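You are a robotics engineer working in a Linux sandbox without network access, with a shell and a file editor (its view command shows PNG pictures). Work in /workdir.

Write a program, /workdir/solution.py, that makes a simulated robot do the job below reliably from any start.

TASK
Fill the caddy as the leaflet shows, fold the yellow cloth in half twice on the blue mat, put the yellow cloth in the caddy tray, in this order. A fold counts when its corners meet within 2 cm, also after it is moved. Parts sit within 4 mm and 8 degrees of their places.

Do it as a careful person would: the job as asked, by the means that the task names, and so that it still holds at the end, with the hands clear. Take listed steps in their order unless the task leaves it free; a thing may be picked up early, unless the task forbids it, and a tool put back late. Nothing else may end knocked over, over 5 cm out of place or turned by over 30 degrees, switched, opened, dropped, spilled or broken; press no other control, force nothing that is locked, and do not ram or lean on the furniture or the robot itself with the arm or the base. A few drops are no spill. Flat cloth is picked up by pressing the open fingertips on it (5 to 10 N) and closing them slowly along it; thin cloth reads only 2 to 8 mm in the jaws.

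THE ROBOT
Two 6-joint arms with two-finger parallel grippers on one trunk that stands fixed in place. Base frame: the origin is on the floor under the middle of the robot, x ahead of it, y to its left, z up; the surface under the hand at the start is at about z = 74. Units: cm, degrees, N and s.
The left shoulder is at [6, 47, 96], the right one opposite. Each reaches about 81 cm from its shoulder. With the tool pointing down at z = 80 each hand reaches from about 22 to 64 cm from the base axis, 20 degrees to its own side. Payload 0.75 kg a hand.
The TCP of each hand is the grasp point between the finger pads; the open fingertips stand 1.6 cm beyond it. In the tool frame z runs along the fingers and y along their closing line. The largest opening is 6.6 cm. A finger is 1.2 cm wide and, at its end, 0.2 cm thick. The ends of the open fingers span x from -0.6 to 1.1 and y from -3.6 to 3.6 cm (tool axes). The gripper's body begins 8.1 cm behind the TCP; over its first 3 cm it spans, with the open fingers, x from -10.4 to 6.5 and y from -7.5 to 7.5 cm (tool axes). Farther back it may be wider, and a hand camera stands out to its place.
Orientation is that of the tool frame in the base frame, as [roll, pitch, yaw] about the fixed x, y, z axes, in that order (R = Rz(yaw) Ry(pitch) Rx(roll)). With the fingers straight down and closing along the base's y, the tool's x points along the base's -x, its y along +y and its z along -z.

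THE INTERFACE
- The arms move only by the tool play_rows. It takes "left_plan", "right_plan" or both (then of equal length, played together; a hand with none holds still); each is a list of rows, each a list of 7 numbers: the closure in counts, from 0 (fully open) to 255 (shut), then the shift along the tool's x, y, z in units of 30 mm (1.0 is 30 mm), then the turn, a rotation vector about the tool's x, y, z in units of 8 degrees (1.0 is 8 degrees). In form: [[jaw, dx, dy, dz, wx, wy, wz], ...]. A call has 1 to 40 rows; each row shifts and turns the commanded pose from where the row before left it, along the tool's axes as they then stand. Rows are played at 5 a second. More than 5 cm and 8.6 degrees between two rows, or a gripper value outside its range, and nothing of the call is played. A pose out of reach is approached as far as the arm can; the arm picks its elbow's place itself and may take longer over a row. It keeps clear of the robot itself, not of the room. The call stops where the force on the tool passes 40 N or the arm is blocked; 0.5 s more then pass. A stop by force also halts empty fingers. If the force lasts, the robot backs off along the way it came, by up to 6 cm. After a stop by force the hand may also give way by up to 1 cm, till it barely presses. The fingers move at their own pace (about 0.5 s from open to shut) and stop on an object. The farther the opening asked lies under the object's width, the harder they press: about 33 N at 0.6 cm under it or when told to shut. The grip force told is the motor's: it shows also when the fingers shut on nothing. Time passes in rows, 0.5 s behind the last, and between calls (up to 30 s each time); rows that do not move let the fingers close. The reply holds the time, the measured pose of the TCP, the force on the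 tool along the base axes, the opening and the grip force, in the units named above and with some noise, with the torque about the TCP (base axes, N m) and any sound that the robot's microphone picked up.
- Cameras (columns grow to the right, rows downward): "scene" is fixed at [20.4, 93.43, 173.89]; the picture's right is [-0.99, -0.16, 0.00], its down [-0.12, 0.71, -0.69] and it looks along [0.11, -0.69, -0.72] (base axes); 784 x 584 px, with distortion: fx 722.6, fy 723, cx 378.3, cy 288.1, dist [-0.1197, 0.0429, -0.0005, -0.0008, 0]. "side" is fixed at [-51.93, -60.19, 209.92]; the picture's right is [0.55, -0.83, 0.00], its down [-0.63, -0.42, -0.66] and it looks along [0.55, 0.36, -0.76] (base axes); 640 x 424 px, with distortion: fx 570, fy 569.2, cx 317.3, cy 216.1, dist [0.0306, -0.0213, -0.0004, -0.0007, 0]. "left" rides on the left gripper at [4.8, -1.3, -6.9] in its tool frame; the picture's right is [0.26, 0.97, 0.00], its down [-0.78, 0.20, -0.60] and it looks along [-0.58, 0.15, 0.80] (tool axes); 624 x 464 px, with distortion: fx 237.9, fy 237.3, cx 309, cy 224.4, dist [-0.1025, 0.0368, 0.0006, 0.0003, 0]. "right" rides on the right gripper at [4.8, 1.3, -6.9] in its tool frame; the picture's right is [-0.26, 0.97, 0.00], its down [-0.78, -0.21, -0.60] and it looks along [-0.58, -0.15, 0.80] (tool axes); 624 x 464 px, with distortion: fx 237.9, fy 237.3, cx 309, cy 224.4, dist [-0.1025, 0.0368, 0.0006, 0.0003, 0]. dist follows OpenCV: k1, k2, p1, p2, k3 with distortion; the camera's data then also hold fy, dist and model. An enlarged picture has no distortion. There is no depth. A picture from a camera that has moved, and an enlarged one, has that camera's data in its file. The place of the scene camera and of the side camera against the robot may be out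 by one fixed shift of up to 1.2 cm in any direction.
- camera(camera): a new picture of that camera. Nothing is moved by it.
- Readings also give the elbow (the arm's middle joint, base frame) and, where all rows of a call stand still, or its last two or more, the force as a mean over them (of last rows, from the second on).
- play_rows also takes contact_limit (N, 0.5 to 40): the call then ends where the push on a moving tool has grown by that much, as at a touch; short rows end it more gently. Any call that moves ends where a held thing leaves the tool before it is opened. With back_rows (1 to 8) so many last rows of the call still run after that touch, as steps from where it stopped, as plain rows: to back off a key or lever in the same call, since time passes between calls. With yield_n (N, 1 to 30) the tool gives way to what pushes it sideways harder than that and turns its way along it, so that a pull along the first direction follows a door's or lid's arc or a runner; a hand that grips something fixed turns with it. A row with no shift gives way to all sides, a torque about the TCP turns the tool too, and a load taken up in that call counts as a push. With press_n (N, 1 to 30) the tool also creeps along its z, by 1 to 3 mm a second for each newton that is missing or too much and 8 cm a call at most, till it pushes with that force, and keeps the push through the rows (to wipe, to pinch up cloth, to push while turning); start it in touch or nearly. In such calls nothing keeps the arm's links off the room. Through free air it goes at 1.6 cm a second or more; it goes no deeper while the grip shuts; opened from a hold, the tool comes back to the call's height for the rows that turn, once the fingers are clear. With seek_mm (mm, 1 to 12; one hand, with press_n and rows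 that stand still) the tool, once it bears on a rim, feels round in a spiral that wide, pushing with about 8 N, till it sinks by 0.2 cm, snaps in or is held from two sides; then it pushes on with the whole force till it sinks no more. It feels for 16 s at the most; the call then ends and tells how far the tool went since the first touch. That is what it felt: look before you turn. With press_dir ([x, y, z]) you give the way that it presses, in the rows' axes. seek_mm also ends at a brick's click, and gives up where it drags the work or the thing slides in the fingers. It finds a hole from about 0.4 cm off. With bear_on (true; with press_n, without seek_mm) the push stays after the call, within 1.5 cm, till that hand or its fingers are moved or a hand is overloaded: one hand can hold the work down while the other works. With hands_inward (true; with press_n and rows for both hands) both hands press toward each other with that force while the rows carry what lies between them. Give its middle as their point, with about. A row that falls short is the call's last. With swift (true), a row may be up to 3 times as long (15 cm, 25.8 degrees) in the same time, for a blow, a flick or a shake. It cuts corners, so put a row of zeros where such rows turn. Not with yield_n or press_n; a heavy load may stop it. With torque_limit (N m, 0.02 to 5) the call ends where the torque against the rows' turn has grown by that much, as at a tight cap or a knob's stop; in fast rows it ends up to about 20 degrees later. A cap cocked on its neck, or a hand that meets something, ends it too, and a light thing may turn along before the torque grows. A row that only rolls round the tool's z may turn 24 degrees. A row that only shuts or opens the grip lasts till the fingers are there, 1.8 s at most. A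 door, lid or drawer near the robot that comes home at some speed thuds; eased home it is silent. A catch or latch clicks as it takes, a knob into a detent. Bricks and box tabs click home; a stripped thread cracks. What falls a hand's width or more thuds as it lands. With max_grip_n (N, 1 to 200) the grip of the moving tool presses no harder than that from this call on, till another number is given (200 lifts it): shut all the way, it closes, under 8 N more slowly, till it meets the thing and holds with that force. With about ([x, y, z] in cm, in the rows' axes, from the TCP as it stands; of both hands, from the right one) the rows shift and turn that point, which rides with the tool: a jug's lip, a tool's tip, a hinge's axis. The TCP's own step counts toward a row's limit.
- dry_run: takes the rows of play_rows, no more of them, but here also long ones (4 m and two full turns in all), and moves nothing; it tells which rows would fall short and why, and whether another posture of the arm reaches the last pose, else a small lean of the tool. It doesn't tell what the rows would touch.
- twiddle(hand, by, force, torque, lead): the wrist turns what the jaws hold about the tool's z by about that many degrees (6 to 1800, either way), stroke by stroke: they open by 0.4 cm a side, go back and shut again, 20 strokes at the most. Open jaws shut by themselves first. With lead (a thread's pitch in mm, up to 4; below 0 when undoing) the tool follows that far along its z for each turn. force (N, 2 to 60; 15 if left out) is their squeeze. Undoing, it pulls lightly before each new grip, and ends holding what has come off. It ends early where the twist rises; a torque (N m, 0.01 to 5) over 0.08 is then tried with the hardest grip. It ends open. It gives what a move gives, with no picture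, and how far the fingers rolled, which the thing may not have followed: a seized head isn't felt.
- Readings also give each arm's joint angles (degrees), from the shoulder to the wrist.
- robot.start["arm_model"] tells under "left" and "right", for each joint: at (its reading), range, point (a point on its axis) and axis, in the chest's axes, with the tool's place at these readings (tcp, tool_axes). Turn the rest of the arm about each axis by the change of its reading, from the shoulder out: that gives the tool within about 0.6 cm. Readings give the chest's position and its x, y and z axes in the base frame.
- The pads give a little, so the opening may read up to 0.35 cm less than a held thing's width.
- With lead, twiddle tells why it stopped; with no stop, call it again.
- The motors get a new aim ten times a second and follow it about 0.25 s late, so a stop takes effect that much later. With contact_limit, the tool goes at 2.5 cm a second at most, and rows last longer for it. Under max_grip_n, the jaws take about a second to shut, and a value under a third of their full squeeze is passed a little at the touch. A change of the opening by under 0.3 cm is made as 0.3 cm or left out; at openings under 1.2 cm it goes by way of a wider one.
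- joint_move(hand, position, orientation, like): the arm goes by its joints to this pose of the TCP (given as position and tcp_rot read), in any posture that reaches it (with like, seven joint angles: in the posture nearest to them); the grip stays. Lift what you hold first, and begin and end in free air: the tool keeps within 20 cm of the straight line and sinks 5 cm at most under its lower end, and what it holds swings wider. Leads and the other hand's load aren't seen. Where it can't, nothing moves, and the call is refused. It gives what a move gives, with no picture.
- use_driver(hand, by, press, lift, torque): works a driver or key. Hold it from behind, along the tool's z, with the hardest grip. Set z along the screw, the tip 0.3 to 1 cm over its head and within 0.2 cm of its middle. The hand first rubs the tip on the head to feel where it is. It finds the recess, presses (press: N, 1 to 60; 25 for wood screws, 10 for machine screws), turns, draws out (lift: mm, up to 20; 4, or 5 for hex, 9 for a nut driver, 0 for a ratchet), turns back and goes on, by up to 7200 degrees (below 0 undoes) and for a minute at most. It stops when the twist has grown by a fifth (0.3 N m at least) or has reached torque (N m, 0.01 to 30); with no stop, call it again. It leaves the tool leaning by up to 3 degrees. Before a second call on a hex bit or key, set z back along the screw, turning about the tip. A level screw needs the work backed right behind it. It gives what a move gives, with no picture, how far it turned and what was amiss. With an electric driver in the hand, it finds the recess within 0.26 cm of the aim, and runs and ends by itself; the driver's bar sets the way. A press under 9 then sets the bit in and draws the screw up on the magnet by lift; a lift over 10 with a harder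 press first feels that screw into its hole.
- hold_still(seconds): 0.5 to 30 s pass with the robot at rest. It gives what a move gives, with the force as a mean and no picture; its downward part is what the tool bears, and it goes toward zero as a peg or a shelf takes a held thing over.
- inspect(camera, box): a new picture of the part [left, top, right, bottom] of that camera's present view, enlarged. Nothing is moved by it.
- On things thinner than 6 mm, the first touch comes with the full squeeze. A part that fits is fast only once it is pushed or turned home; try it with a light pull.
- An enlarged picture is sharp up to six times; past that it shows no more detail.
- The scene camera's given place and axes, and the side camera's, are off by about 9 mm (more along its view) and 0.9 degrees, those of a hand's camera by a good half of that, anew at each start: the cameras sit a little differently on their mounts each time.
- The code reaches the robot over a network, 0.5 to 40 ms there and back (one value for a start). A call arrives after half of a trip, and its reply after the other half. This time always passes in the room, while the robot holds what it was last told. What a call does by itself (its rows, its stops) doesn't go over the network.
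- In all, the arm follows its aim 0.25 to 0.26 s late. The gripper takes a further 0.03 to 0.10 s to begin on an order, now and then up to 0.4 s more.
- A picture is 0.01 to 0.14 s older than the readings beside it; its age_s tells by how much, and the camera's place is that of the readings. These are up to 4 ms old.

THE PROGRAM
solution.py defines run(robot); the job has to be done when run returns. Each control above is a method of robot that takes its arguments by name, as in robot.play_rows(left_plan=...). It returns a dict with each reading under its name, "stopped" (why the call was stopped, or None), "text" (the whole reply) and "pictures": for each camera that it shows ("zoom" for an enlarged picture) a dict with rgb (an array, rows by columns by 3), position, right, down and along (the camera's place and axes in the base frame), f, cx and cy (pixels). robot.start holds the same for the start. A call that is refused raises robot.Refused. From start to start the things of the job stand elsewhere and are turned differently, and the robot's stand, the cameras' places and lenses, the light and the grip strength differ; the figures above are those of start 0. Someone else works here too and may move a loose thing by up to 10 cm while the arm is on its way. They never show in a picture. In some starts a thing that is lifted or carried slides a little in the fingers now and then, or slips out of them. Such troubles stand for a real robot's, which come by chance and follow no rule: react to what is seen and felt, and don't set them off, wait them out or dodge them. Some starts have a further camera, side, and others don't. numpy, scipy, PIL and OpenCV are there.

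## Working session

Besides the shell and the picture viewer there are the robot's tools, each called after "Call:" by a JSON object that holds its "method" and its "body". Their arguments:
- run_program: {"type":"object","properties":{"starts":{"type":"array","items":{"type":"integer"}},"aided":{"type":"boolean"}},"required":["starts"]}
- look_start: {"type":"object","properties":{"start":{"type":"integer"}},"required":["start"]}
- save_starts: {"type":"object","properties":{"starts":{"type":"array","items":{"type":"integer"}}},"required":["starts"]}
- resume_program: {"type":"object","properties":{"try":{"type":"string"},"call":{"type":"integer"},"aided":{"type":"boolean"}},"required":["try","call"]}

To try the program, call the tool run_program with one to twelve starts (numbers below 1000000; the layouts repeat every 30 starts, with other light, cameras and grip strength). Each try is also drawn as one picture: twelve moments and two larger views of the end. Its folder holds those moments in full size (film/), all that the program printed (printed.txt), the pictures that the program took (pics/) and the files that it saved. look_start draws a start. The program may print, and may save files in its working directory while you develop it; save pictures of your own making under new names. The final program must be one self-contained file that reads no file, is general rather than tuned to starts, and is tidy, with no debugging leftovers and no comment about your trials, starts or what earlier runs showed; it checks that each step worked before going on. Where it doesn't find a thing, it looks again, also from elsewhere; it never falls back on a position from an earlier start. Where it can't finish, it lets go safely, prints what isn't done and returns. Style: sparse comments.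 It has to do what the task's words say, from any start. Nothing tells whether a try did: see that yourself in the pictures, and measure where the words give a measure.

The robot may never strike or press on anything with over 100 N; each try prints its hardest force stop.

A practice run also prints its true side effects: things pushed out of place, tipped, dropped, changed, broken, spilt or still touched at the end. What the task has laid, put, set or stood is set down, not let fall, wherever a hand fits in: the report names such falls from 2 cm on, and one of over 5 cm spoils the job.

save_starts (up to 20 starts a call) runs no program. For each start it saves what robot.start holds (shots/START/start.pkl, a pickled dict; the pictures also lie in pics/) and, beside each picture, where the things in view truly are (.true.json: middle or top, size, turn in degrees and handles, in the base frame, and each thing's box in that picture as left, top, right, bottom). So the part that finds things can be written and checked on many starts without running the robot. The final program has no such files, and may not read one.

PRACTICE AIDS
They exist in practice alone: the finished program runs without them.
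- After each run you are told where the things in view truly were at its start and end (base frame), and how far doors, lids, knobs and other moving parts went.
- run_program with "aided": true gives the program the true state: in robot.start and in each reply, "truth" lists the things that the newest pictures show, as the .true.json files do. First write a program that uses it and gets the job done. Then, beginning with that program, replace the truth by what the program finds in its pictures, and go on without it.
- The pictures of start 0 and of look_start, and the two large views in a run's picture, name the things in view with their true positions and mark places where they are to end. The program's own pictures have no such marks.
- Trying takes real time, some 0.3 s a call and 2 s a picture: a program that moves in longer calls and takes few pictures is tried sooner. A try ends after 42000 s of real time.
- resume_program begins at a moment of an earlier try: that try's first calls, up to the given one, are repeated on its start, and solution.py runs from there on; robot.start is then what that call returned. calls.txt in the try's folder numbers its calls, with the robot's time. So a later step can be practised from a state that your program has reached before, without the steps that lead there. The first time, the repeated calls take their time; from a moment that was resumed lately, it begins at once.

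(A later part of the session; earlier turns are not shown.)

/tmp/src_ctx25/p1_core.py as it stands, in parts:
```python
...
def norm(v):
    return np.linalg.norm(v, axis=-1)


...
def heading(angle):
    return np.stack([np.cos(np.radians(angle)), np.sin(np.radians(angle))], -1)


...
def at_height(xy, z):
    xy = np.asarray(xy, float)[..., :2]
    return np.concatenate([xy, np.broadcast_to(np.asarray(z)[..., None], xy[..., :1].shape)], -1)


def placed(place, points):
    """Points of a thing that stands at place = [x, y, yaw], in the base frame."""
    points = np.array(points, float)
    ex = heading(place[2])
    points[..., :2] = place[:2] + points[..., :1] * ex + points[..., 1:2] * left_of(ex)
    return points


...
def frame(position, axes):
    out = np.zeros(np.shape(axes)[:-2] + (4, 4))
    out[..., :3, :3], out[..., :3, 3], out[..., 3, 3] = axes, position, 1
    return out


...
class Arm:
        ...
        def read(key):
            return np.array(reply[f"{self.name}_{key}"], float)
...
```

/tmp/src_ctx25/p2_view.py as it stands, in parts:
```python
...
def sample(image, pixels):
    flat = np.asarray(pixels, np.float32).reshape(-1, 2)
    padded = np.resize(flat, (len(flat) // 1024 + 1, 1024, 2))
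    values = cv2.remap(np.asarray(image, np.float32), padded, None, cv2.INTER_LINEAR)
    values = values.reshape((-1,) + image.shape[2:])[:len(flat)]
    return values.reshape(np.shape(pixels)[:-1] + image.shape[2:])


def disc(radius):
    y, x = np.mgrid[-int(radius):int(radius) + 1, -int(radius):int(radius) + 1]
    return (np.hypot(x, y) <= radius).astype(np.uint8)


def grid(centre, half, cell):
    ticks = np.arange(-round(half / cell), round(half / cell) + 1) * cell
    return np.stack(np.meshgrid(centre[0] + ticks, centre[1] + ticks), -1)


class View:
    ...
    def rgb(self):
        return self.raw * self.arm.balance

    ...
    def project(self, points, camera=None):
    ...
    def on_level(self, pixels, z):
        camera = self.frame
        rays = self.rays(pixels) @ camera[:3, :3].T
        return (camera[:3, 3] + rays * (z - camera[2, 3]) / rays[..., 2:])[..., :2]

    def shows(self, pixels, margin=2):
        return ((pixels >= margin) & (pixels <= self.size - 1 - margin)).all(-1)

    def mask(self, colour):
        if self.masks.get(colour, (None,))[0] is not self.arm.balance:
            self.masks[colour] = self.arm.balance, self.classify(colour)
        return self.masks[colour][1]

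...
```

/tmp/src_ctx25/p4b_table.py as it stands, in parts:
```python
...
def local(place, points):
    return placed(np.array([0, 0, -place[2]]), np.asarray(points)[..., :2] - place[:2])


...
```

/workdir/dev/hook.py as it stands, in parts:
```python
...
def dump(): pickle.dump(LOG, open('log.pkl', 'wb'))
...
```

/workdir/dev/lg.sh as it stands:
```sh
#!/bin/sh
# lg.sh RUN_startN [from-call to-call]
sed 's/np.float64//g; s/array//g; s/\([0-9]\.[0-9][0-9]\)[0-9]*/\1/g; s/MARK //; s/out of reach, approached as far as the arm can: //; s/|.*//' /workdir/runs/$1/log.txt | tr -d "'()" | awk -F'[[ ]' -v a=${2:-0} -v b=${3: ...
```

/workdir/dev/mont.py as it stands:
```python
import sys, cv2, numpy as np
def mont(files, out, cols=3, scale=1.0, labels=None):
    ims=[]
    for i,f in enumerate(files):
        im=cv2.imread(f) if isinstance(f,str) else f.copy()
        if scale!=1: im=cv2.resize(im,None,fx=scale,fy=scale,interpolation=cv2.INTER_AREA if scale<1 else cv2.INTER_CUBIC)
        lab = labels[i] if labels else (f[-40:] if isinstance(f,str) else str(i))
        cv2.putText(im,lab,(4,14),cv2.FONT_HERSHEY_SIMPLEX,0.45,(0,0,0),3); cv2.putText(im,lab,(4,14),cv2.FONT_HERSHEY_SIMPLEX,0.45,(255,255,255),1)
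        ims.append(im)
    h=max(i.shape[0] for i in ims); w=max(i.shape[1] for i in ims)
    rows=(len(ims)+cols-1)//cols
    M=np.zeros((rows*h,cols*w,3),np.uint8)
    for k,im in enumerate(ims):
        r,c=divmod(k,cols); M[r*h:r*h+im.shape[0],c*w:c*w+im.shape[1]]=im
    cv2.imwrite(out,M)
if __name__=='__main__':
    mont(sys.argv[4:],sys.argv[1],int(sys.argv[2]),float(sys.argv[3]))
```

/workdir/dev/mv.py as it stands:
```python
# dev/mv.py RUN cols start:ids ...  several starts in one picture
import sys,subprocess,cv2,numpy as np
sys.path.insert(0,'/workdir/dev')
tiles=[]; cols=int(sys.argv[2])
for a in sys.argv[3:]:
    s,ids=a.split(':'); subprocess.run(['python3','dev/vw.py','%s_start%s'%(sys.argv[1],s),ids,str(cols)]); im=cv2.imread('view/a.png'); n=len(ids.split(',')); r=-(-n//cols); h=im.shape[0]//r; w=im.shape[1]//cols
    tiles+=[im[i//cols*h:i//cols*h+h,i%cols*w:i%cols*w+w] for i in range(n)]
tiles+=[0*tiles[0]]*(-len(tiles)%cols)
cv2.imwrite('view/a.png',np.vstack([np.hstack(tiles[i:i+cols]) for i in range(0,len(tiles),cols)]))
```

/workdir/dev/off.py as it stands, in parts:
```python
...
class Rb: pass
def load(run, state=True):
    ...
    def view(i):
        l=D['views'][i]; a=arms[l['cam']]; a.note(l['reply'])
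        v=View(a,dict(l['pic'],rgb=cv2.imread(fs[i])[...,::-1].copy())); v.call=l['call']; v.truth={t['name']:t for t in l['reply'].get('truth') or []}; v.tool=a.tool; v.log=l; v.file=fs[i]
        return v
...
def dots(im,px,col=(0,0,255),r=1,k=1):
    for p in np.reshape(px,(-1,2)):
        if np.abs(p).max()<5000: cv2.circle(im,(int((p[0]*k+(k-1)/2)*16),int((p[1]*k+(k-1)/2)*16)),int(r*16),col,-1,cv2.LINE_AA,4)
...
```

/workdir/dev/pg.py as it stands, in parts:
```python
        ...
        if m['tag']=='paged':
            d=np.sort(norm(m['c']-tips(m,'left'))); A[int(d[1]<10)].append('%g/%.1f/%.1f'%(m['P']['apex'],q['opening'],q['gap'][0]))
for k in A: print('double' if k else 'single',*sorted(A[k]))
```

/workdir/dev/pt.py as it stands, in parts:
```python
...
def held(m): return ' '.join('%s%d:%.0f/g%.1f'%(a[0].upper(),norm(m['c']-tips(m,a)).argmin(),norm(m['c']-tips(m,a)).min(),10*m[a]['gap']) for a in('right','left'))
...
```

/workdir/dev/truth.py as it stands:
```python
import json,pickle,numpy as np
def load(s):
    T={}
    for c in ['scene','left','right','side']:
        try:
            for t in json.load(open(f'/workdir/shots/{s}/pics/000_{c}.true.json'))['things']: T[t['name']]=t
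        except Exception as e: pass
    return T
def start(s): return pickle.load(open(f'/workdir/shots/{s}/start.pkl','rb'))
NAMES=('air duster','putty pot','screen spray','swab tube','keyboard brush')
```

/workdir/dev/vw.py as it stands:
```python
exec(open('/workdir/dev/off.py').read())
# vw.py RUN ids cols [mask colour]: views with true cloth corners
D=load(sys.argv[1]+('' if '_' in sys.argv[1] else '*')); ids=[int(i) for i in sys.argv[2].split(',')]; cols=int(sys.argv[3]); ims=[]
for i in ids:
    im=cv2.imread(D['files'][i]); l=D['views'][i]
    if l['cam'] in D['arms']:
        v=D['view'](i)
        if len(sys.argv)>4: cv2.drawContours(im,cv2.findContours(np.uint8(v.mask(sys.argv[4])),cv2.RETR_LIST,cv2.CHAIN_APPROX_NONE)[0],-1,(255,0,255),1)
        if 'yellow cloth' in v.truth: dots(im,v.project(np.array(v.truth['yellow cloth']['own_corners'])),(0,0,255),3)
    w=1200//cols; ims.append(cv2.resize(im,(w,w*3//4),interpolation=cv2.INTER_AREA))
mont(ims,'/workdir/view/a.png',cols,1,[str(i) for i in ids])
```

```bash
cd /workdir && cat > dev/qt.py <<'E'
exec(open('/workdir/dev/off.py').read())
# corner offsets (along diagonal outward, sideways, height) before and after store, top layer first
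for r in sys.argv[1:]:
  for run in sorted(glob.glob('/workdir/runs/%s_start*'%r)):
    try: D=pickle.load(open(run+'/log.pkl','rb'))
    except Exception: continue
    M=D['marks']
    for i,m in enumerate(M):
        if m['tag']=='stored':
            q=[n for n in M[:i] if n['tag']=='square']; pin=[n for n in M[:i] if n['tag']=='pinched'][-1]
            if not q: continue
            q=q[-1]; order=np.argsort(-q['c'][:,2])
            def f(c,yaw):
                c=c[order]; l=local(np.r_[c[:,:2].mean(0),yaw-135],c)
                return '%.1f '%max(norm(a-b) for a in c for b in c)+' '.join('(%4.1f %4.1f %.1f)'%(*a,z-74) for a,z in zip(l,c[:,2]))
            tray=D['state'].get('caddy_end',D['state']['caddy'])
            print(run.split('_start')[-1],m['cycle'],'Q',f(q['c'],q['yaw']),'| T',f(m['c'],m['yaw']+tray[2]),'gap',np.round(pin['gap'],1),m['sides'].round(1))
E
python3 dev/qt.py 132 135 136 138
```

```text
107 2 Q 1.2 (-0.4  0.3 1.4) ( 0.3 -0.2 0.6) ( 0.1 -0.1 0.4) ( 0.0  0.1 0.3) | T 1.2 (-0.5  0.4 1.4) ( 0.1 -0.2 0.8) ( 0.2 -0.3 0.6) ( 0.2  0.1 0.5) gap [6.4] [15.1 13.5 13.4 14.4]
126 2 Q 2.4 (-1.0 -0.5 1.8) ( 0.1 -0.3 1.2) ( 0.6 -0.0 1.2) ( 0.3  0.8 0.3) | T 1.9 (-0.9  0.0 1.8) ( 0.1 -0.4 1.2) ( 0.5 -0.1 1.1) ( 0.3  0.5 0.5) gap [3.9] [15.3 12.3 13.1 15.6]
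130 2 Q 1.2 (-0.3 -0.1 1.5) (-0.1  0.1 0.7) ( 0.2 -0.2 0.5) ( 0.2  0.2 0.4) | T 1.2 (-0.3  0.1 1.6) (-0.1 -0.1 0.9) ( 0.2 -0.1 0.7) ( 0.2  0.2 0.6) gap [3.8] [14.9 13.1 13.6 15. ]
131 1 Q 2.7 (-0.9  0.6 2.4) (-0.2 -1.5 0.7) ( 0.7  0.1 0.4) ( 0.4  0.8 0.3) | T 2.7 (-0.8  0.5 2.6) (-0.3 -1.4 0.8) ( 0.6  0.3 0.6) ( 0.5  0.7 0.5) gap [2.5] [15.  14.2 12.  16. ]
133 3 Q 3.1 (-0.6 -0.7 2.4) ( 0.2 -0.8 0.7) ( 0.9 -0.0 0.4) (-0.5  1.5 0.3) | T 2.1 (-0.7  0.3 1.3) (-0.1 -1.0 1.1) ( 0.8 -0.4 0.7) (-0.1  1.0 0.5) gap [3.8] [16.1 12.8 13.5 15.2]
134 3 Q 3.3 ( 0.1 -0.5 1.1) ( 1.3 -1.0 0.5) (-0.4  0.2 0.3) (-1.1  1.2 0.3) | T 2.4 (-0.1 -0.1 1.4) ( 1.0 -1.1 0.6) (-0.4  0.4 0.5) (-0.5  0.9 0.5) gap [3.6] [17.2 12.7 11.7 15.2]
147 3 Q 2.3 (-0.3 -0.2 1.8) (-0.3 -0.8 1.7) ( 0.7 -0.1 0.3) ( 0.0  1.0 0.3) | T 2.1 (-0.4 -0.4 2.0) (-0.6 -0.3 1.9) ( 0.7 -0.2 0.5) ( 0.3  0.9 0.5) gap [4.2] [15.9 12.5 13.1 15.4]
131 1 Q 1.9 (-0.0  0.6 1.0) ( 0.0  0.8 0.8) ( 0.1 -1.1 0.6) (-0.1 -0.3 0.3) | T 2.2 ( 0.1  0.9 1.0) ( 0.1  0.9 0.8) ( 0.1 -1.3 0.8) (-0.2 -0.5 0.5) gap [4.7] [15.4 12.6 12.9 16.4]
132 1 Q 1.3 (-0.4  0.6 0.8) ( 0.2  0.1 0.7) ( 0.1 -0.5 0.4) ( 0.1 -0.2 0.3) | T 2.0 (-0.9  0.9 1.0) ( 0.1  0.0 1.0) ( 0.4 -0.6 0.7) ( 0.4 -0.4 0.5) gap [2.9] [15.  14.2 14.  14.6]
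135 1 Q 1.3 (-0.4 -0.3 1.0) (-0.2  0.2 0.7) ( 0.7 -0.3 0.4) (-0.1  0.5 0.3) | T 1.9 (-0.6  0.4 1.1) (-0.6  0.2 0.9) ( 0.8 -0.8 0.7) ( 0.4  0.1 0.5) gap [4.9] [16.3 12.2 11.8 15.8]
139 1 Q 1.8 (-0.2  0.5 0.8) ( 0.0  0.7 0.6) ( 0.4 -1.0 0.5) (-0.2 -0.2 0.3) | T 1.7 (-0.3  0.5 1.0) (-0.4  0.5 0.8) ( 0.5 -0.9 0.7) ( 0.1 -0.1 0.5) gap [3.7] [15.  14.3 14.7 14.4]
141 1 Q 3.4 ( 0.1  0.8 0.8) (-1.6  0.8 0.6) ( 1.1 -1.2 0.4) ( 0.5 -0.3 0.3) | T 3.3 (-0.5  1.2 1.9) (-1.4  0.7 0.8) ( 1.1 -1.3 0.6) ( 0.8 -0.6 0.5) gap [3.8] [16.1 13.4 13.5 15.2]
149 1 Q 4.7 ( 1.0 -1.4 2.0) ( 0.9 -1.5 1.1) (-0.2  0.9 1.0) (-1.7  2.0 0.3) | T 5.2 ( 0.0 -0.6 2.5) (-0.3 -0.3 1.2) (-1.6  2.4 0.8) ( 1.9 -1.5 0.5) gap [4.8] [16.9 12.9 13.2 15.7]
150 1 Q 2.0 ( 0.3  0.9 1.1) (-0.5 -0.8 0.4) (-0.4 -0.6 0.3) ( 0.7  0.5 0.3) | T 2.6 (-0.4  1.5 1.4) (-0.0 -1.0 0.6) (-0.0 -0.9 0.5) ( 0.5  0.4 0.5) gap [4.] [15.4 13.3 13.2 16.6]
150 2 Q 1.2 (-0.1  0.1 1.0) ( 0.1  0.3 1.0) ( 0.2 -0.7 0.7) (-0.2  0.3 0.3) | T 1.2 (-0.2  0.1 1.1) (-0.3  0.4 1.1) ( 0.3 -0.6 1.0) ( 0.2  0.1 0.5) gap [4.] [15.1 13.5 13.6 14.7]
158 1 Q 1.9 (-1.0  0.3 0.8) ( 0.5 -0.2 0.5) (-0.2  0.2 0.3) ( 0.7 -0.2 0.3) | T 2.3 (-1.3  0.7 1.1) ( 0.4 -0.2 0.8) ( 0.2 -0.0 0.5) ( 0.7 -0.5 0.6) gap [3.5] [15.6 14.1 13.  14.4]
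173 1 Q 0.7 (-0.2  0.2 0.9) ( 0.2 -0.1 0.7) (-0.0 -0.2 0.4) ( 0.1  0.1 0.3) | T 1.9 (-0.8  1.0 1.1) ( 0.1 -0.2 1.0) ( 0.3 -0.4 0.7) ( 0.5 -0.3 0.5) gap [4.2] [15.7 12.7 12.2 14.9]
```

```bash
cd /workdir && cat > dev/qt2.py <<'E'
exec(open('/workdir/dev/off.py').read())
# per layer offsets in the square's axes at T; best common shift of the top pair
rows=[]
for r in sys.argv[1:]:
  for run in sorted(glob.glob('/workdir/runs/%s_start*'%r)):
    try: D=pickle.load(open(run+'/log.pkl','rb'))
    except Exception: continue
    M=D['marks']
    for i,m in enumerate(M):
        if m['tag']=='stored':
            q=[n for n in M[:i] if n['tag']=='square']; h=[n for n in M[:i] if n['tag']=='hung2']
            if not q or not h: continue
            q=q[-1]; held=np.argsort(-h[-1]['c'][:,2])
            order=[*sorted(held[:2],key=lambda k:-m['c'][k,2]-q['c'][k,2]),*sorted(held[2:],key=lambda k:-m['c'][k,2]-q['c'][k,2])]
            tray=D['state'].get('caddy_end',D['state']['caddy'])
            def f(c,yaw):
                c=c[order]; return np.c_[local(np.r_[c[2:,:2].mean(0),yaw],c),c[:,2]-c[:,2].min()]
            a,b=f(q['c'],q['yaw']),f(m['c'],m['yaw']+tray[2]); p=m['P']
            sp=lambda c:max(norm(u-v) for u in c for v in c)
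            print(r,run.split('_start')[-1],m['cycle'],p['short'],p['aside'],p.get('pat'),'Q %.1f'%sp(a),a[:2,:2].mean(0).round(1),'T %.1f'%sp(b),b[:2,:2].mean(0).round(1),'top-2nd',(b[0]-b[1]).round(1),'3rd-4th',(b[2]-b[3]).round(1))
            b[:2,0]+=3.2-p['short']; b[:2,1]+=1.8-p['aside']; rows.append(b)
for dx in (-1.2,-.9,-.6,-.3,0):
    print(dx,[ '%.2f/%d'%(np.median(s:=[sp(b+np.outer([1,1,0,0],[dx,dy,0])) for b in rows]),sum(np.array(s)<1.8)) for dy in (-.3,0,.3,.6,.9)])
E
python3 dev/qt2.py 132 135 136 138
```

```text
132 107 2 2.8 2.5 None Q 1.2 [0.1 0. ] T 1.2 [0.4 0.1] top-2nd [ 0.9 -0.1  0.6] 3rd-4th [-0.2  0.3  0.1]
132 126 2 2.8 2.5 None Q 2.4 [0.1 1.2] T 1.9 [0.3 0.9] top-2nd [1.1 0.4 0.6] 3rd-4th [-0.5  0.3  0.6]
135 130 2 2.8 2.5 None Q 1.2 [0.2 0.3] T 1.2 [0.3 0.4] top-2nd [0.3 0.  0.7] 3rd-4th [-0.2  0.2  0.1]
135 131 1 2.8 2.5 None Q 2.7 [0.1 1.4] T 2.7 [0.1 1.5] top-2nd [ 1.7 -1.   1.8] 3rd-4th [-0.4  0.2  0.1]
135 133 3 2.8 2.5 None Q 3.1 [-0.8  1.3] T 2.1 [0.1 1. ] top-2nd [ 1.3 -0.5  0.2] 3rd-4th [-1.6  0.4  0.2]
135 134 3 2.8 2.5 None Q 3.3 [-2. -0.] T 2.4 [-1.5  0.2] top-2nd [1.4 0.1 0.8] 3rd-4th [-0.4  0.3  0. ]
135 147 3 2.8 2.5 None Q 2.3 [-0.2  1.1] T 2.1 [0.2 1.1] top-2nd [-0.2 -0.   0.1] 3rd-4th [-1.   0.5  0. ]
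138 131 1 3.2 1.8 0 Q 1.9 [ 1. -1.] T 2.2 [ 1.2 -1.3] top-2nd [0.  0.  0.2] 3rd-4th [-0.8  0.3  0.3]
138 132 1 3.2 1.8 0 Q 1.3 [ 0.7 -0.4] T 2.0 [ 1.2 -0.1] top-2nd [1.3 0.  0. ] 3rd-4th [-0.1  0.1  0.2]
138 135 1 3.2 1.8 1 Q 1.3 [0.3 0.5] T 1.9 [1.3 0.3] top-2nd [ 0.2 -0.1  0.2] 3rd-4th [-0.9  0.3  0.2]
138 139 1 3.2 1.8 0 Q 1.8 [ 1.  -0.7] T 1.7 [ 1.1 -0.2] top-2nd [-0.1 -0.1  0.2] 3rd-4th [-0.9  0.3  0.2]
138 141 1 3.2 1.8 1 Q 3.4 [ 2.2 -0. ] T 3.3 [ 2.8 -0. ] top-2nd [-0.3 -1.   1.1] 3rd-4th [-0.7  0.3  0.1]
138 149 1 3.2 1.8 0 Q 4.7 [-0.9 -0.1] T 5.2 [ 2.8 -0.1] top-2nd [-2.8  1.1  0.4] 3rd-4th [2.  0.7 2. ]
138 150 1 3.2 1.8 1 Q 2.0 [ 0.4 -1.7] T 2.6 [ 1.3 -1.4] top-2nd [ 1.4 -0.2  0.9] 3rd-4th [-0.1  0.1  0.1]
138 150 2 3.2 1.8 1 Q 1.2 [ 0.3 -0.3] T 1.2 [ 0.7 -0.1] top-2nd [ 0.3 -0.2  0. ] 3rd-4th [-0.6  0.5  0.5]
138 158 1 3.2 1.8 0 Q 1.9 [0.4 0.3] T 2.3 [1.  0.2] top-2nd [1.9 0.6 0.3] 3rd-4th [-0.7 -0.   0.1]
138 173 1 3.2 1.8 1 Q 0.7 [ 0.1 -0. ] T 1.9 [ 1.1 -0. ] top-2nd [ 1.5 -0.2  0.1] 3rd-4th [0.1 0.2 0.2]
-1.2 ['1.82/8', '1.53/9', '1.59/10', '1.68/10', '1.68/9']
-0.9 ['1.78/9', '1.63/9', '1.57/9', '1.68/10', '1.68/9']
-0.6 ['1.65/10', '1.74/10', '1.61/9', '1.79/9', '1.72/9']
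-0.3 ['1.75/9', '1.69/10', '1.74/11', '1.87/8', '1.97/5']
0 ['2.03/4', '1.99/5', '1.97/4', '2.03/4', '2.14/5']
```

```bash
cd /workdir && cat > dev/cl.py <<'E'
exec(open('/workdir/dev/off.py').read())
# collect close-ups -> /tmp/close.pkl
out=[]
for r in sys.argv[1:]:
  for run in sorted(glob.glob('/workdir/runs/%s_start*'%r)):
    try: D=load(run.split('/')[-1])
    except Exception: continue
    M=D['marks']; i=0
    while i<len(M):
        if M[i]['tag']=='close':
            j=i
            while j<len(M) and M[j]['tag']=='close': j+=1
            vs=[D['view'](m['view']) for m in M[i:j]]; c=M[j-1]['c']; top=D['view'](M[i-1]['view'])
            for v in vs+[top]: v.raw=np.uint8(v.raw); v.log=None
            out.append(dict(name='%s.%s.%d'%(r,run.split('_start')[-1],M[i]['cycle']),where=M[i-1]['tag'],views=vs,top=top,c=c,corner=M[i]['corner'],yaw=M[i]['yaw'],sp=max(norm(a-b) for a in c for b in c),sides=M[i-1].get('sides')))
            print(len(out)-1,out[-1]['name'],out[-1]['where'],'%.1f'%out[-1]['sp'],end=' | ')
            i=j
        else: i+=1
print(vs[0].raw.shape)
pickle.dump(out,open('/tmp/close.pkl','wb'))
E
python3 dev/cl.py 135 138; cat > dev/cv.py <<'E'
exec(open('/workdir/dev/off.py').read())
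S=pickle.load(open('/tmp/close.pkl','rb')); ims=[];lab=[]
for k in map(int,sys.argv[1].split(',')):
    s=S[k]
    for v in s['views']:
        im=cv2.imread(v.file); dots(im,v.project(s['c']),(0,0,255),2.5); ims.append(cv2.resize(im,(400,400),interpolation=cv2.INTER_AREA)); lab.append('%s %.1f'%(s['name'],s['sp']))
mont(ims,'/workdir/view/a.png',3,1,lab)
E
```

```text
0 135.130.2 square 1.3 | 1 135.130.2 stored 1.2 | 2 135.131.1 square 2.8 | 3 135.131.1 stored 2.7 | 4 135.133.3 square 3.2 | 5 135.133.3 stored 2.1 | 6 135.134.3 square 3.4 | 7 135.134.3 stored 2.4 | 8 135.147.3 square 2.2 | 9 135.147.3 stored 2.1 | 10 138.131.1 square 2.1 | 11 138.131.1 square 1.9 | 12 138.131.1 stored 2.2 | 13 138.132.1 square 1.3 | 14 138.132.1 square 1.3 | 15 138.132.1 stored 2.0 | 16 138.135.1 square 1.5 | 17 138.135.1 square 1.3 | 18 138.135.1 stored 1.9 | 19 138.139.1 square 1.9 | 20 138.139.1 square 1.8 | 21 138.139.1 stored 1.7 | 22 138.141.1 square 2.9 | 23 138.141.1 square 3.4 | 24 138.141.1 stored 3.3 | 25 138.149.1 square 4.8 | 26 138.149.1 square 4.9 | 27 138.149.1 stored 5.2 | 28 138.150.1 square 2.0 | 29 138.150.1 square 2.0 | 30 138.150.2 square 1.2 | 31 138.150.2 square 1.2 | 32 138.150.2 stored 1.2 | 33 138.158.1 square 2.2 | 34 138.158.1 square 2.1 | 35 138.158.1 stored 2.3 | 36 138.173.1 square 0.9 | 37 138.173.1 square 0.8 | 38 138.173.1 stored 1.9 | (458, 624, 3)
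```

```bash
cd /workdir && python3 dev/cv.py 12,15,18
```

```text
(no output)
```

View /workdir/view/a.png

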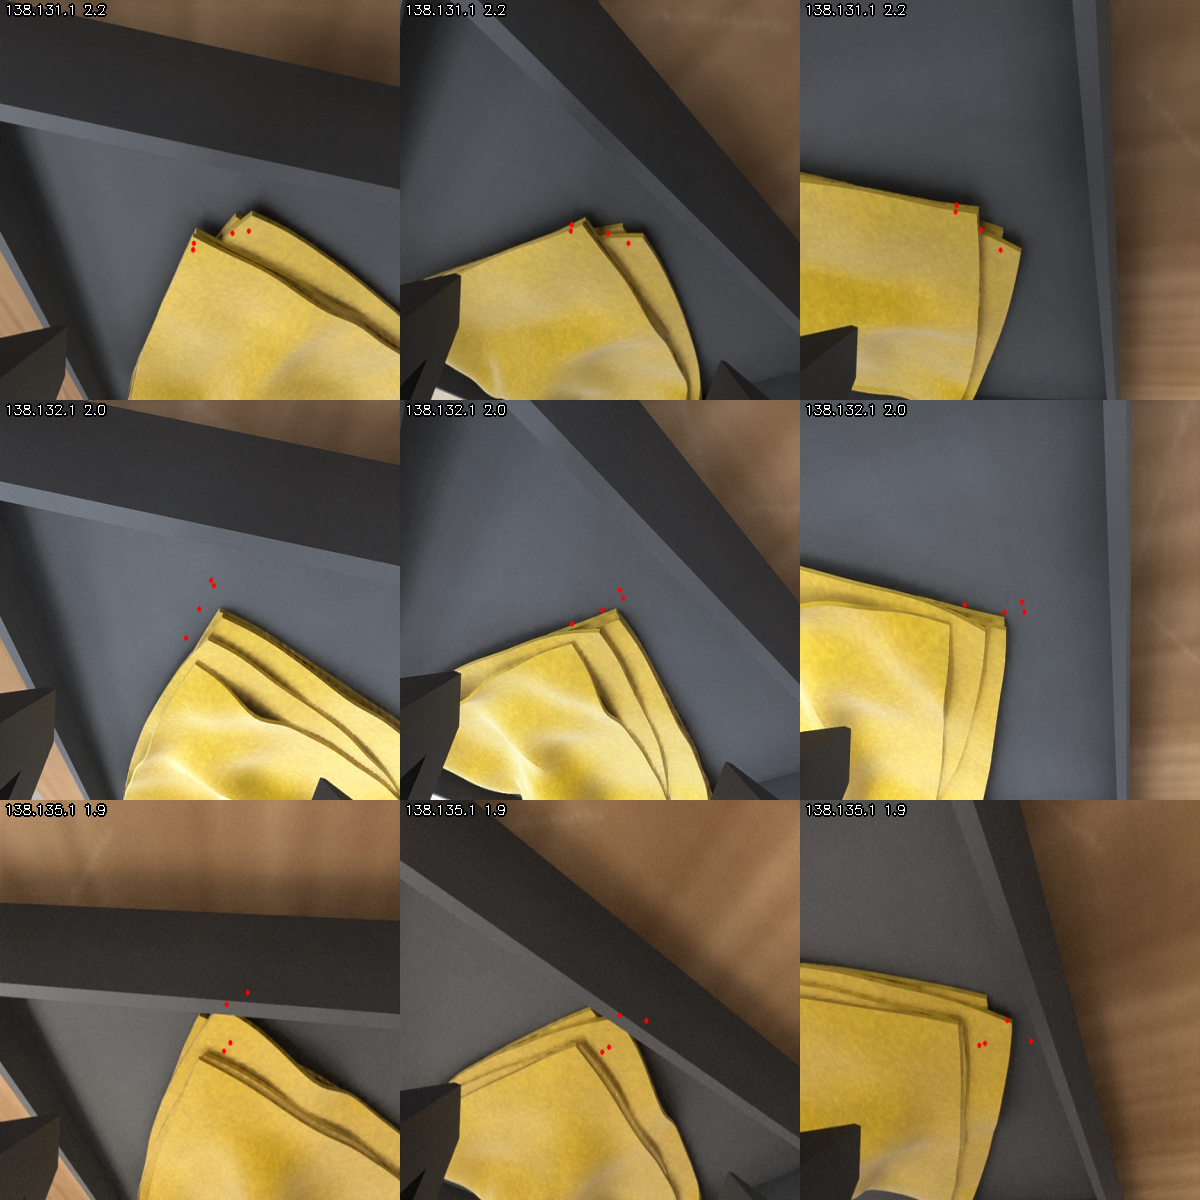

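```bash
cd /workdir && cat > dev/tp.py <<'E'
exec(open('/workdir/dev/off.py').read())
S=pickle.load(open('/tmp/close.pkl','rb'))
K=dict(cap=0.02,thr=0.35,sig=1.2)
for a in sys.argv[2:]: k,v=a.split('='); K[k]=float(v)
def layer_tips(view, place, z):
    """The tips of the cloth's layers near a corner, whose sides run along the place's axes."""
    spots = placed(place, at_height(grid((0.5, 0.5), 3.6, 0.03), z))
    pixels = view.project(spots)
    light, yellow = np.log(sample(view.rgb[..., :2].mean(-1), pixels) + 8), sample(view.mask("yellow"), pixels)
    slope = np.stack([ndimage.gaussian_filter(light, K['sig'], order) - ndimage.gaussian_filter(light, 5, order) * K.get('hp',0)
                      for order in ((0, 1), (1, 0))], -1)
    inside = cv2.dilate(np.uint8(yellow > 0.5), disc(2)) * view.shows(pixels, 8)
    sides = []
    for way, turn in (0, 90), (90, -90):
        rays = []
        for angle in range(way - 36, way + 37, 4):
            edge = slope @ heading(angle + turn) - 1.5 * np.abs(slope @ heading(angle))
            edge = edge - np.maximum(cv2.medianBlur(np.float32(slope @ heading(angle + turn))[::3, ::3], 5), 0).repeat(3, 0).repeat(3, 1)[:241, :241]
            edge = cv2.dilate(np.clip(edge / K['cap'], 0, 1) * inside, disc(1))
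            along = [ndimage.shift(edge, -step * heading(angle)[::-1], order=0) for step in range(4, 28, 2)]
            rays.append(np.reshape(along, (3, 4, *edge.shape)).mean(1).min(0))
        sides.append(np.array(rays))
    score = np.minimum(sides[0], ndimage.maximum_filter1d(sides[1], 13, 0)).max(0)
    labels, count = ndimage.label(score > K['thr'])
    idx = np.int32(ndimage.center_of_mass(score, labels, range(1, count + 1))).reshape(-1, 2)
    return spots[tuple(idx.T)], idx, spots, score
ims=[];lab=[]
ids=range(len(S)) if sys.argv[1]=='all' else list(map(int,sys.argv[1].split(',')))
for k in ids:
    s=S[k]; es=[]
    for v in s['views']:
        v.raw=cv2.GaussianBlur(np.float32(cv2.imread(v.file)[...,::-1]),(0,0),.7)
        tips,idx,spots,score=layer_tips(v,np.r_[s['corner'][:2],s['yaw']],s['corner'][2])
        e=max([norm(a-b) for a in tips for b in tips],default=-1)
        t=v.on_level(v.project(s['c']),s['corner'][2]); es.append('%.1f/%.1f'%(e,max(norm(a-b) for a in t for b in t)))
        im=np.uint8(sample(cv2.imread(v.file),v.project(spots))); dots(im,idx[:,::-1],(0,0,255),2); ims.append(cv2.resize(im,(200,200),interpolation=cv2.INTER_AREA) if len(ids)>4 else cv2.resize(im,(400,400))); lab.append('%d %s'%(k,es[-1]))
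    print(k,s['name'],s['where'],'%.1f'%s['sp'],*es)
mont(ims[:36],'/workdir/view/a.png',6 if len(ids)>4 else 3,1,lab[:36])
E
time python3 dev/tp.py 1,3,5,7,9,12,15,21,24,32,35,38
```

```text
1 135.130.2 stored 1.2 2.1/1.9 2.0/2.0 1.8/1.9
3 135.131.1 stored 2.7 3.7/6.0 4.0/5.8 2.9/4.8
5 135.133.3 stored 2.1 2.7/2.5 2.7/2.5 2.8/2.4
7 135.134.3 stored 2.4 0.0/2.5 2.4/2.3 2.8/2.4
9 135.147.3 stored 2.1 3.0/3.1 3.6/3.3 3.6/3.5
12 138.131.1 stored 2.2 2.4/2.3 2.1/2.2 2.2/2.1
15 138.132.1 stored 2.0 2.6/2.4 2.4/2.3 2.1/2.0
21 138.139.1 stored 1.7 2.0/2.0 2.1/1.8 1.6/1.6
24 138.141.1 stored 3.3 0.0/5.0 4.6/4.5 3.6/3.6
32 138.150.2 stored 1.2 1.6/1.3 1.3/1.3 1.1/1.2
35 138.158.1 stored 2.3 0.5/2.9 2.9/2.9 2.5/2.5
38 138.173.1 stored 1.9 2.7/2.6 2.5/2.5 2.1/2.0
real	0m11.353s
user	0m11.078s
sys	0m0.348s
```

View /workdir/view/a.png

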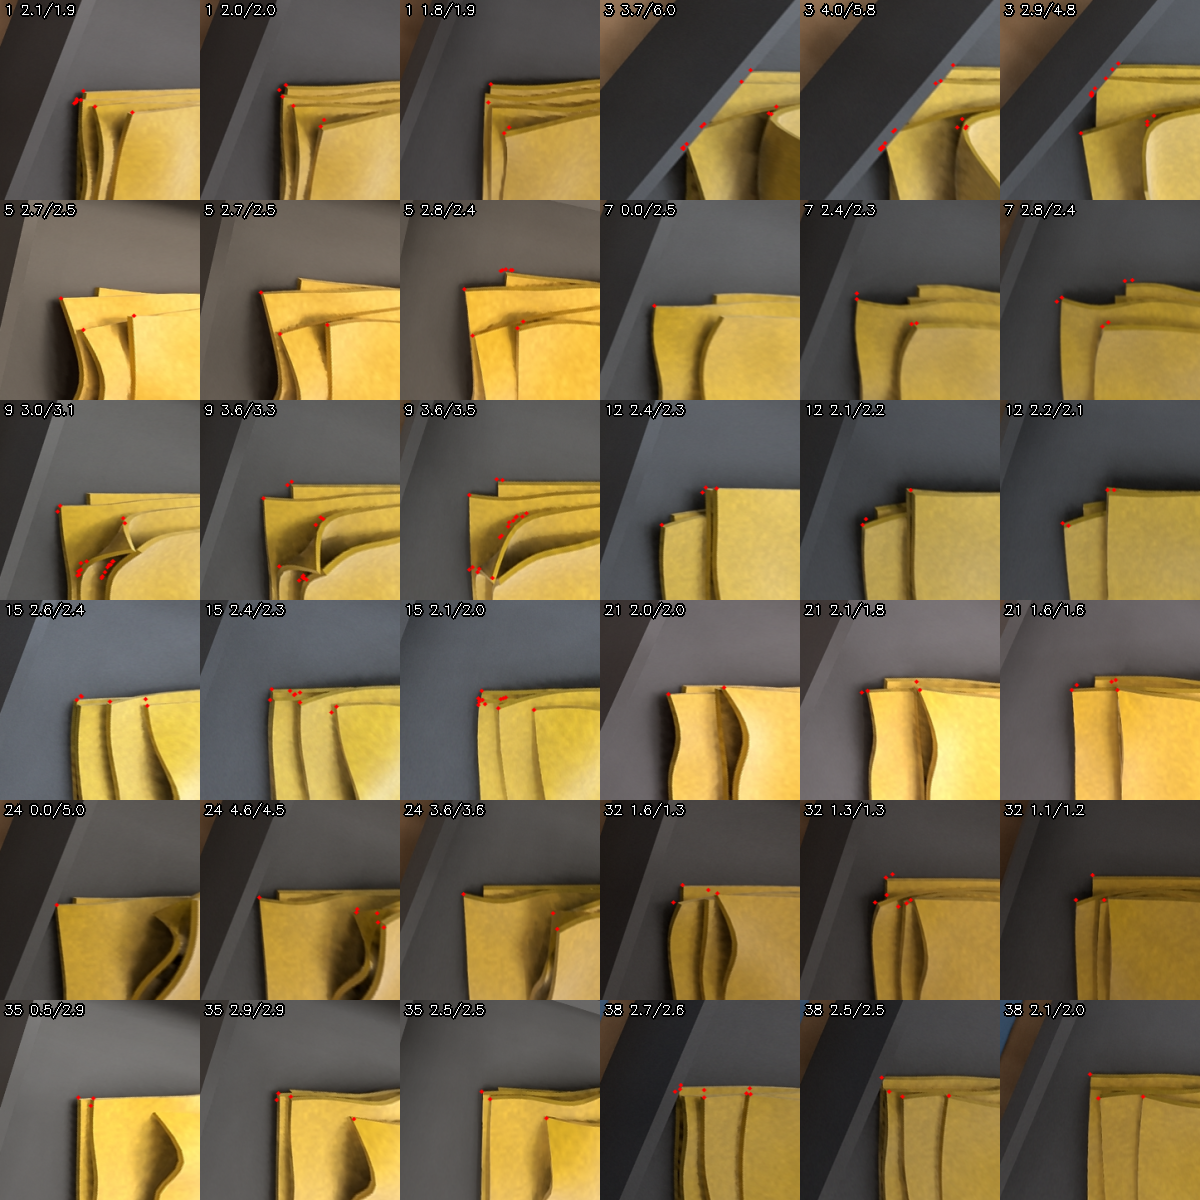

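```bash
cd /workdir && python3 - <<'E'
s=open('dev/tp.py').read()
s=s.replace("e=max([norm(a-b) for a in tips for b in tips],default=-1)","""ray=s['corner']-v.frame[:3,3]; lift=K.get('h',.5)*ray/ray[2]
        d=tips[:,None]-tips; e=np.minimum(norm(d+lift),norm(d-lift)).max(initial=0); E.append(e); N.append(len(tips))""").replace("es=[]","es=[];E=[];N=[]").replace("'%.1f'%s['sp'],*es)","'%.1f est %.1f'%(s['sp'],max(E)),np.round(E,1),N,s['sides'].round(1))")
open('dev/tp.py','w').write(s)
E
python3 dev/tp.py all
```

```text
0 135.130.2 square 1.3 est 1.5 [1.4 1.3 1.5] [12, 5, 3] [14.8 14.9 14.3 14.5]
1 135.130.2 stored 1.2 est 1.6 [1.6 1.5 1.3] [8, 6, 4] [14.9 13.1 13.6 15. ]
2 135.131.1 square 2.8 est 2.7 [1.9 2.7 2.5] [2, 5, 3] [14.9 15.3 14.1 14.7]
3 135.131.1 stored 2.7 est 4.0 [3.6 4.  2.7] [11, 17, 13] [15.  14.2 12.  16. ]
4 135.133.3 square 3.2 est 3.4 [3.1 3.1 3.4] [9, 6, 4] [15.4 14.2 14.6 15.3]
5 135.133.3 stored 2.1 est 2.4 [2.1 2.1 2.4] [3, 3, 9] [16.1 12.8 13.5 15.2]
6 135.134.3 square 3.4 est 1.5 [0.6 1.5 1.5] [1, 2, 2] [16.2 14.7 15.2 14.7]
7 135.134.3 stored 2.4 est 2.8 [0.8 1.9 2.8] [1, 4, 6] [17.2 12.7 11.7 15.2]
8 135.147.3 square 2.2 est 2.8 [2.8 2.6 2.7] [7, 16, 12] [15.4 14.7 14.6 14.4]
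9 135.147.3 stored 2.1 est 3.1 [2.7 3.1 3. ] [19, 13, 17] [15.9 12.5 13.1 15.4]
10 138.131.1 square 2.1 est 2.1 [2.1 2.1 1.8] [7, 4, 4] [15.4 14.7 14.2 15.2]
11 138.131.1 square 1.9 est 2.1 [2.  2.1 1.7] [7, 7, 5] [15.3 14.7 14.2 15.1]
12 138.131.1 stored 2.2 est 2.3 [2.1 2.3 2.1] [4, 3, 4] [15.4 12.6 12.9 16.4]
13 138.132.1 square 1.3 est 1.3 [1.2 1.3 0.7] [4, 3, 2] [14.7 14.9 14.4 15. ]
14 138.132.1 square 1.3 est 1.4 [1.4 1.4 0.7] [3, 4, 1] [14.8 14.8 14.3 14.8]
15 138.132.1 stored 2.0 est 2.1 [2.  2.1 2.1] [6, 9, 12] [15.  14.2 14.  14.6]
16 138.135.1 square 1.5 est 1.5 [1.5 1.5 1.5] [3, 4, 2] [15.6 14.6 14.6 14.9]
17 138.135.1 square 1.3 est 1.4 [1.4 1.4 1.4] [5, 3, 2] [15.6 14.6 14.6 14.8]
18 138.135.1 stored 1.9 est 1.9 [1.8 1.5 1.9] [8, 9, 5] [16.3 12.2 11.8 15.8]
19 138.139.1 square 1.9 est 1.9 [1.7 1.9 1.9] [2, 2, 3] [15.3 14.8 14.3 15.3]
20 138.139.1 square 1.8 est 2.0 [1.6 2.  1.8] [5, 5, 4] [15.3 14.7 14.4 15.3]
21 138.139.1 stored 1.7 est 1.8 [1.5 1.8 1.8] [2, 4, 5] [15.  14.3 14.7 14.4]
22 138.141.1 square 2.9 est 3.6 [2.9 2.7 3.6] [2, 2, 3] [16.  14.7 14.6 15.1]
23 138.141.1 square 3.4 est 2.9 [2.3 2.3 2.9] [2, 2, 3] [15.9 14.7 14.6 14.9]
24 138.141.1 stored 3.3 est 4.2 [0.8 4.2 3.4] [1, 6, 3] [16.1 13.4 13.5 15.2]
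25 138.149.1 square 4.8 est 3.8 [3.8 3.8 3.8] [5, 10, 6] [15.3 14.7 14.8 14.3]
26 138.149.1 square 4.9 est 4.2 [3.8 4.2 3.5] [8, 13, 6] [15.1 14.6 15.2 14.2]
27 138.149.1 stored 5.2 est 3.6 [3.2 3.6 3.2] [8, 19, 7] [16.9 12.9 13.2 15.7]
28 138.150.1 square 2.0 est 2.0 [2.  1.6 1. ] [5, 7, 2] [14.6 14.6 15.  16.3]
29 138.150.1 square 2.0 est 1.1 [1.  1.1 0.9] [2, 3, 3] [14.6 14.6 15.  16.2]
30 138.150.2 square 1.2 est 1.5 [1.4 1.5 1.4] [4, 5, 7] [15.2 14.9 14.6 14.8]
31 138.150.2 square 1.2 est 1.3 [1.2 1.3 1.3] [3, 6, 3] [15.2 14.7 14.5 14.8]
32 138.150.2 stored 1.2 est 1.2 [1.2 1.2 1.2] [4, 7, 3] [15.1 13.5 13.6 14.7]
33 138.158.1 square 2.2 est 2.4 [2.1 2.4 0.7] [2, 4, 2] [15.7 14.8 14.6 15. ]
34 138.158.1 square 2.1 est 2.5 [2.5 2.1 0.7] [4, 5, 2] [15.7 14.8 14.7 14.9]
35 138.158.1 stored 2.3 est 2.4 [0.8 2.4 2.4] [3, 4, 3] [15.6 14.1 13.  14.4]
36 138.173.1 square 0.9 est 1.0 [0.7 1.  1. ] [2, 3, 6] [14.8 13.6 14.5 15.5]
37 138.173.1 square 0.8 est 0.7 [0.6 0.7 0.6] [2, 3, 5] [14.7 14.7 14.5 14.8]
38 138.173.1 stored 1.9 est 2.2 [2.2 2.1 2. ] [8, 4, 3] [15.7 12.7 12.2 14.9]
```

```bash
cd /workdir && cat > dev/qt3.py <<'E'
exec(open('/workdir/dev/off.py').read())
for r in sys.argv[1:]:
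  for run in sorted(glob.glob('/workdir/runs/%s_start*'%r)):
    D=pickle.load(open(run+'/log.pkl','rb')); M=D['marks']
    for i,m in enumerate(M):
        if m['tag']=='laid':
            h=[n for n in M[:i] if n['tag']=='hung2'][-1]; held=np.argsort(-h['c'][:,2])
            print(run.split('_start')[-1],m['cycle'],'v%d'%m['view'],'pat',m['P'].get('pat'),'blunt %.1f turn %.0f'%(m['blunt'],m['turn']),'free',(m['c'][held[2:]]-[*m['corner'],74]).round(1).tolist(),end=' ')
            for n in M[i+1:]:
                if n['cycle']!=m['cycle']: break
                if n['tag']=='square':
                    c=n['c'][held]; print('Q',local(np.r_[c[2:,:2].mean(0),n['yaw']],c[:2].mean(0)).round(1),'z',(c[:,2]-74).round(1),end=' '); break
            print()
E
python3 dev/qt3.py 138; dev/lg.sh 138_start140 | grep -A8 laid | cut -c1-250; dev/lg.sh 138_start154 | grep -B3 -A3 -E "STOP.*force|fail" | cut -c1-200
```

```text
131 1 v134 pat 0 blunt 1.2 turn -6 free [[0.9, -0.6, 0.3], [0.2, 0.2, 1.4]] Q [ 1.1 -1. ] z [1.2 1.  0.3 0.7] 
132 1 v137 pat 0 blunt 3.0 turn 8 free [[-0.7, 0.3, 0.6], [-0.5, 0.1, 0.3]] Q [ 0.6 -0.5] z [0.8 0.7 0.4 0.3] 
135 1 v133 pat 1 blunt 0.1 turn -3 free [[2.2, 0.1, 0.3], [0.9, 0.4, 0.6]] Q [0.6 0.6] z [0.8 0.7 0.3 0.5] 
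139 1 v148 pat 0 blunt 0.8 turn 1 free [[1.5, 0.3, 0.3], [0.6, 0.6, 1.1]] Q [ 1.1 -0.4] z [0.8 0.6 0.3 0.6] 
140 1 v128 pat 1 blunt 4.3 turn -6 free [[0.6, -1.1, 0.6], [0.1, -0.3, 0.7]] 
141 1 v140 pat 1 blunt 0.1 turn -2 free [[1.0, -0.3, 0.6], [-0.1, -0.0, 0.6]] Q [2.  0.1] z [1.7 0.6 0.3 0.5] 
148 3 v212 pat 0 blunt 6.1 turn -1 free [[0.1, 0.6, 1.0], [-2.5, 7.8, 0.3]] 
149 1 v201 pat 0 blunt 0.1 turn 8 free [[0.9, 1.5, 1.9], [5.2, 0.5, 0.3]] Q [-0.9 -0.3] z [1.9 1.  1.9 0.3] 
150 1 v116 pat 1 blunt 0.1 turn -1 free [[-0.2, -0.1, 0.7], [-0.2, -0.3, 0.4]] Q [ 0.3 -1.6] z [0.5 1.2 0.4 0.3] 
150 2 v193 pat 1 blunt 3.0 turn -13 free [[-0.0, -1.2, 1.4], [0.7, -1.9, 0.6]] Q [ 0.4 -0.2] z [1.3 1.1 0.9 0.3] 
158 1 v187 pat 0 blunt 0.3 turn 9 free [[-0.4, 0.3, 0.1], [0.6, 0.7, 0.1]] Q [0.5 0.4] z [0.4 0.7 0.1 0.1] 
173 1 v119 pat 1 blunt 1.1 turn -6 free [[0.1, 0.1, 0.4], [0.0, -0.3, 0.3]] Q [0.1 0.1] z [0.8 0.9 0.4 0.3] 
173 2 v201 pat 1 blunt 1.1 turn -1 free [[0.5, 0.7, 1.6], [1.4, -0.6, 0.5]] 
[464 798 1894] laid 0.23 0.25 {corner: [30.93, -7.18], off: [ 1.21, -1.17], blunt: 4.33, turn: -6.06}
[465 798 1896] fail 0.23 0.25 {why: "the strips free end does not lie flat"}
[467 803 1915] STOP play_rows stopped in row 15 left hand: the arm was blocked hand on the other arm; the commanded pose is now the measured one
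[468 803 1916] short 0.24 0.25 {why: stopped in row 15 left hand: the arm was blocked hand on the other arm; the commanded pose is now the measured one, off: [[15.61,  2.
[471 807 1925] fail 2.54 2.45 {why: "putdown Troublea move was stopped"}
[485 828 1950] pressed 3.53 2.45 {aim: [[48.2 ,  7.32]]}
[487 836 1994] pinched 0.22 2.45 {opening: 3.5, gap: [2.2]}
[494 849 2034] length 0.22 6.60 {length: 19.90}
[501 856 2056] tip 0.22 6.60 {tip: [35.87,  5.63, 97.78]}
[321 538 956] paged 0.27 0.17 {}
[326 551 1000] stretched 0.25 0.19 {before: 22.84, span: 23.84}
[331 558 1029] tail 0.25 0.19 {hangs: [17.0, 21.0], span: 22.64, behind: [-9.69, -9.49]}
[333 560 1035] fail 0.25 0.19 {why: the cloth does not hang open}
[345 583 1081] pressed 3.53 2.48 {aim: [[28.74, 16.37]]}
[347 588 1101] pinched 0.27 2.48 {opening: 3.5, gap: [2.7]}
[354 601 1154] length 0.27 6.55 {length: 33.57}
--
[459 788 1741] shut 0.19 0.78 {gap: 7.80, hand: right}
[466 798 1767] end 6.55 0.78 {y: 17.0, out: 2.15, droop: 1.75, slant: 15, shift: np.int640}
[470 806 1788] shut 0.00 0.78 {gap: 0.0, hand: left}
[471 807 1791] STOP play_rows stopped in row 1 left hand: the force on the tool passed its limit at 52 N the readings are from after the stop; the commanded pose is now t
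[471 807 1791] TEXT left joints allow a turn about the tools z of: [110.0, -230.0] 
[477 817 1822] end 6.59 0.78 {y: 16.4, out: 2.15, droop: 2.95, slant: 15, shift: 0.18}
[481 824 1846] shut 0.19 0.78 {gap: 1.9, hand: left}
[483 828 1862] up 0.19 0.00 {}
[490 844 1900] fail 0.17 0.00 {why: the hands do not both hold the cloth}
[504 870 1944] pressed 3.46 2.50 {aim: [[32.52, 40.69]]}
[506 879 1986] pinched 0.21 2.50 {opening: 3.5, gap: [2.1]}
[513 891 2026] length 0.21 6.57 {length: 33.90}
--
[625 1070 2549] paged 0.19 0.61 {}
[631 1085 2582] STOP play_rows stopped in row 11 right hand: the held thing left the tool; the commanded pose is now the measured one
[631 1085 2582] stretched 0.19 0.00 {before: 22.35, span: 23.20}
[633 1090 2594] fail 0.21 0.00 {why: the right hand does not hold the cloth}
```

```bash
cd /workdir && python3 dev/mv.py 138 3 131:133 135:132 150:115 158:186 173:118 139:147 131:135 135:134 150:117
```

```text
(no output)
```

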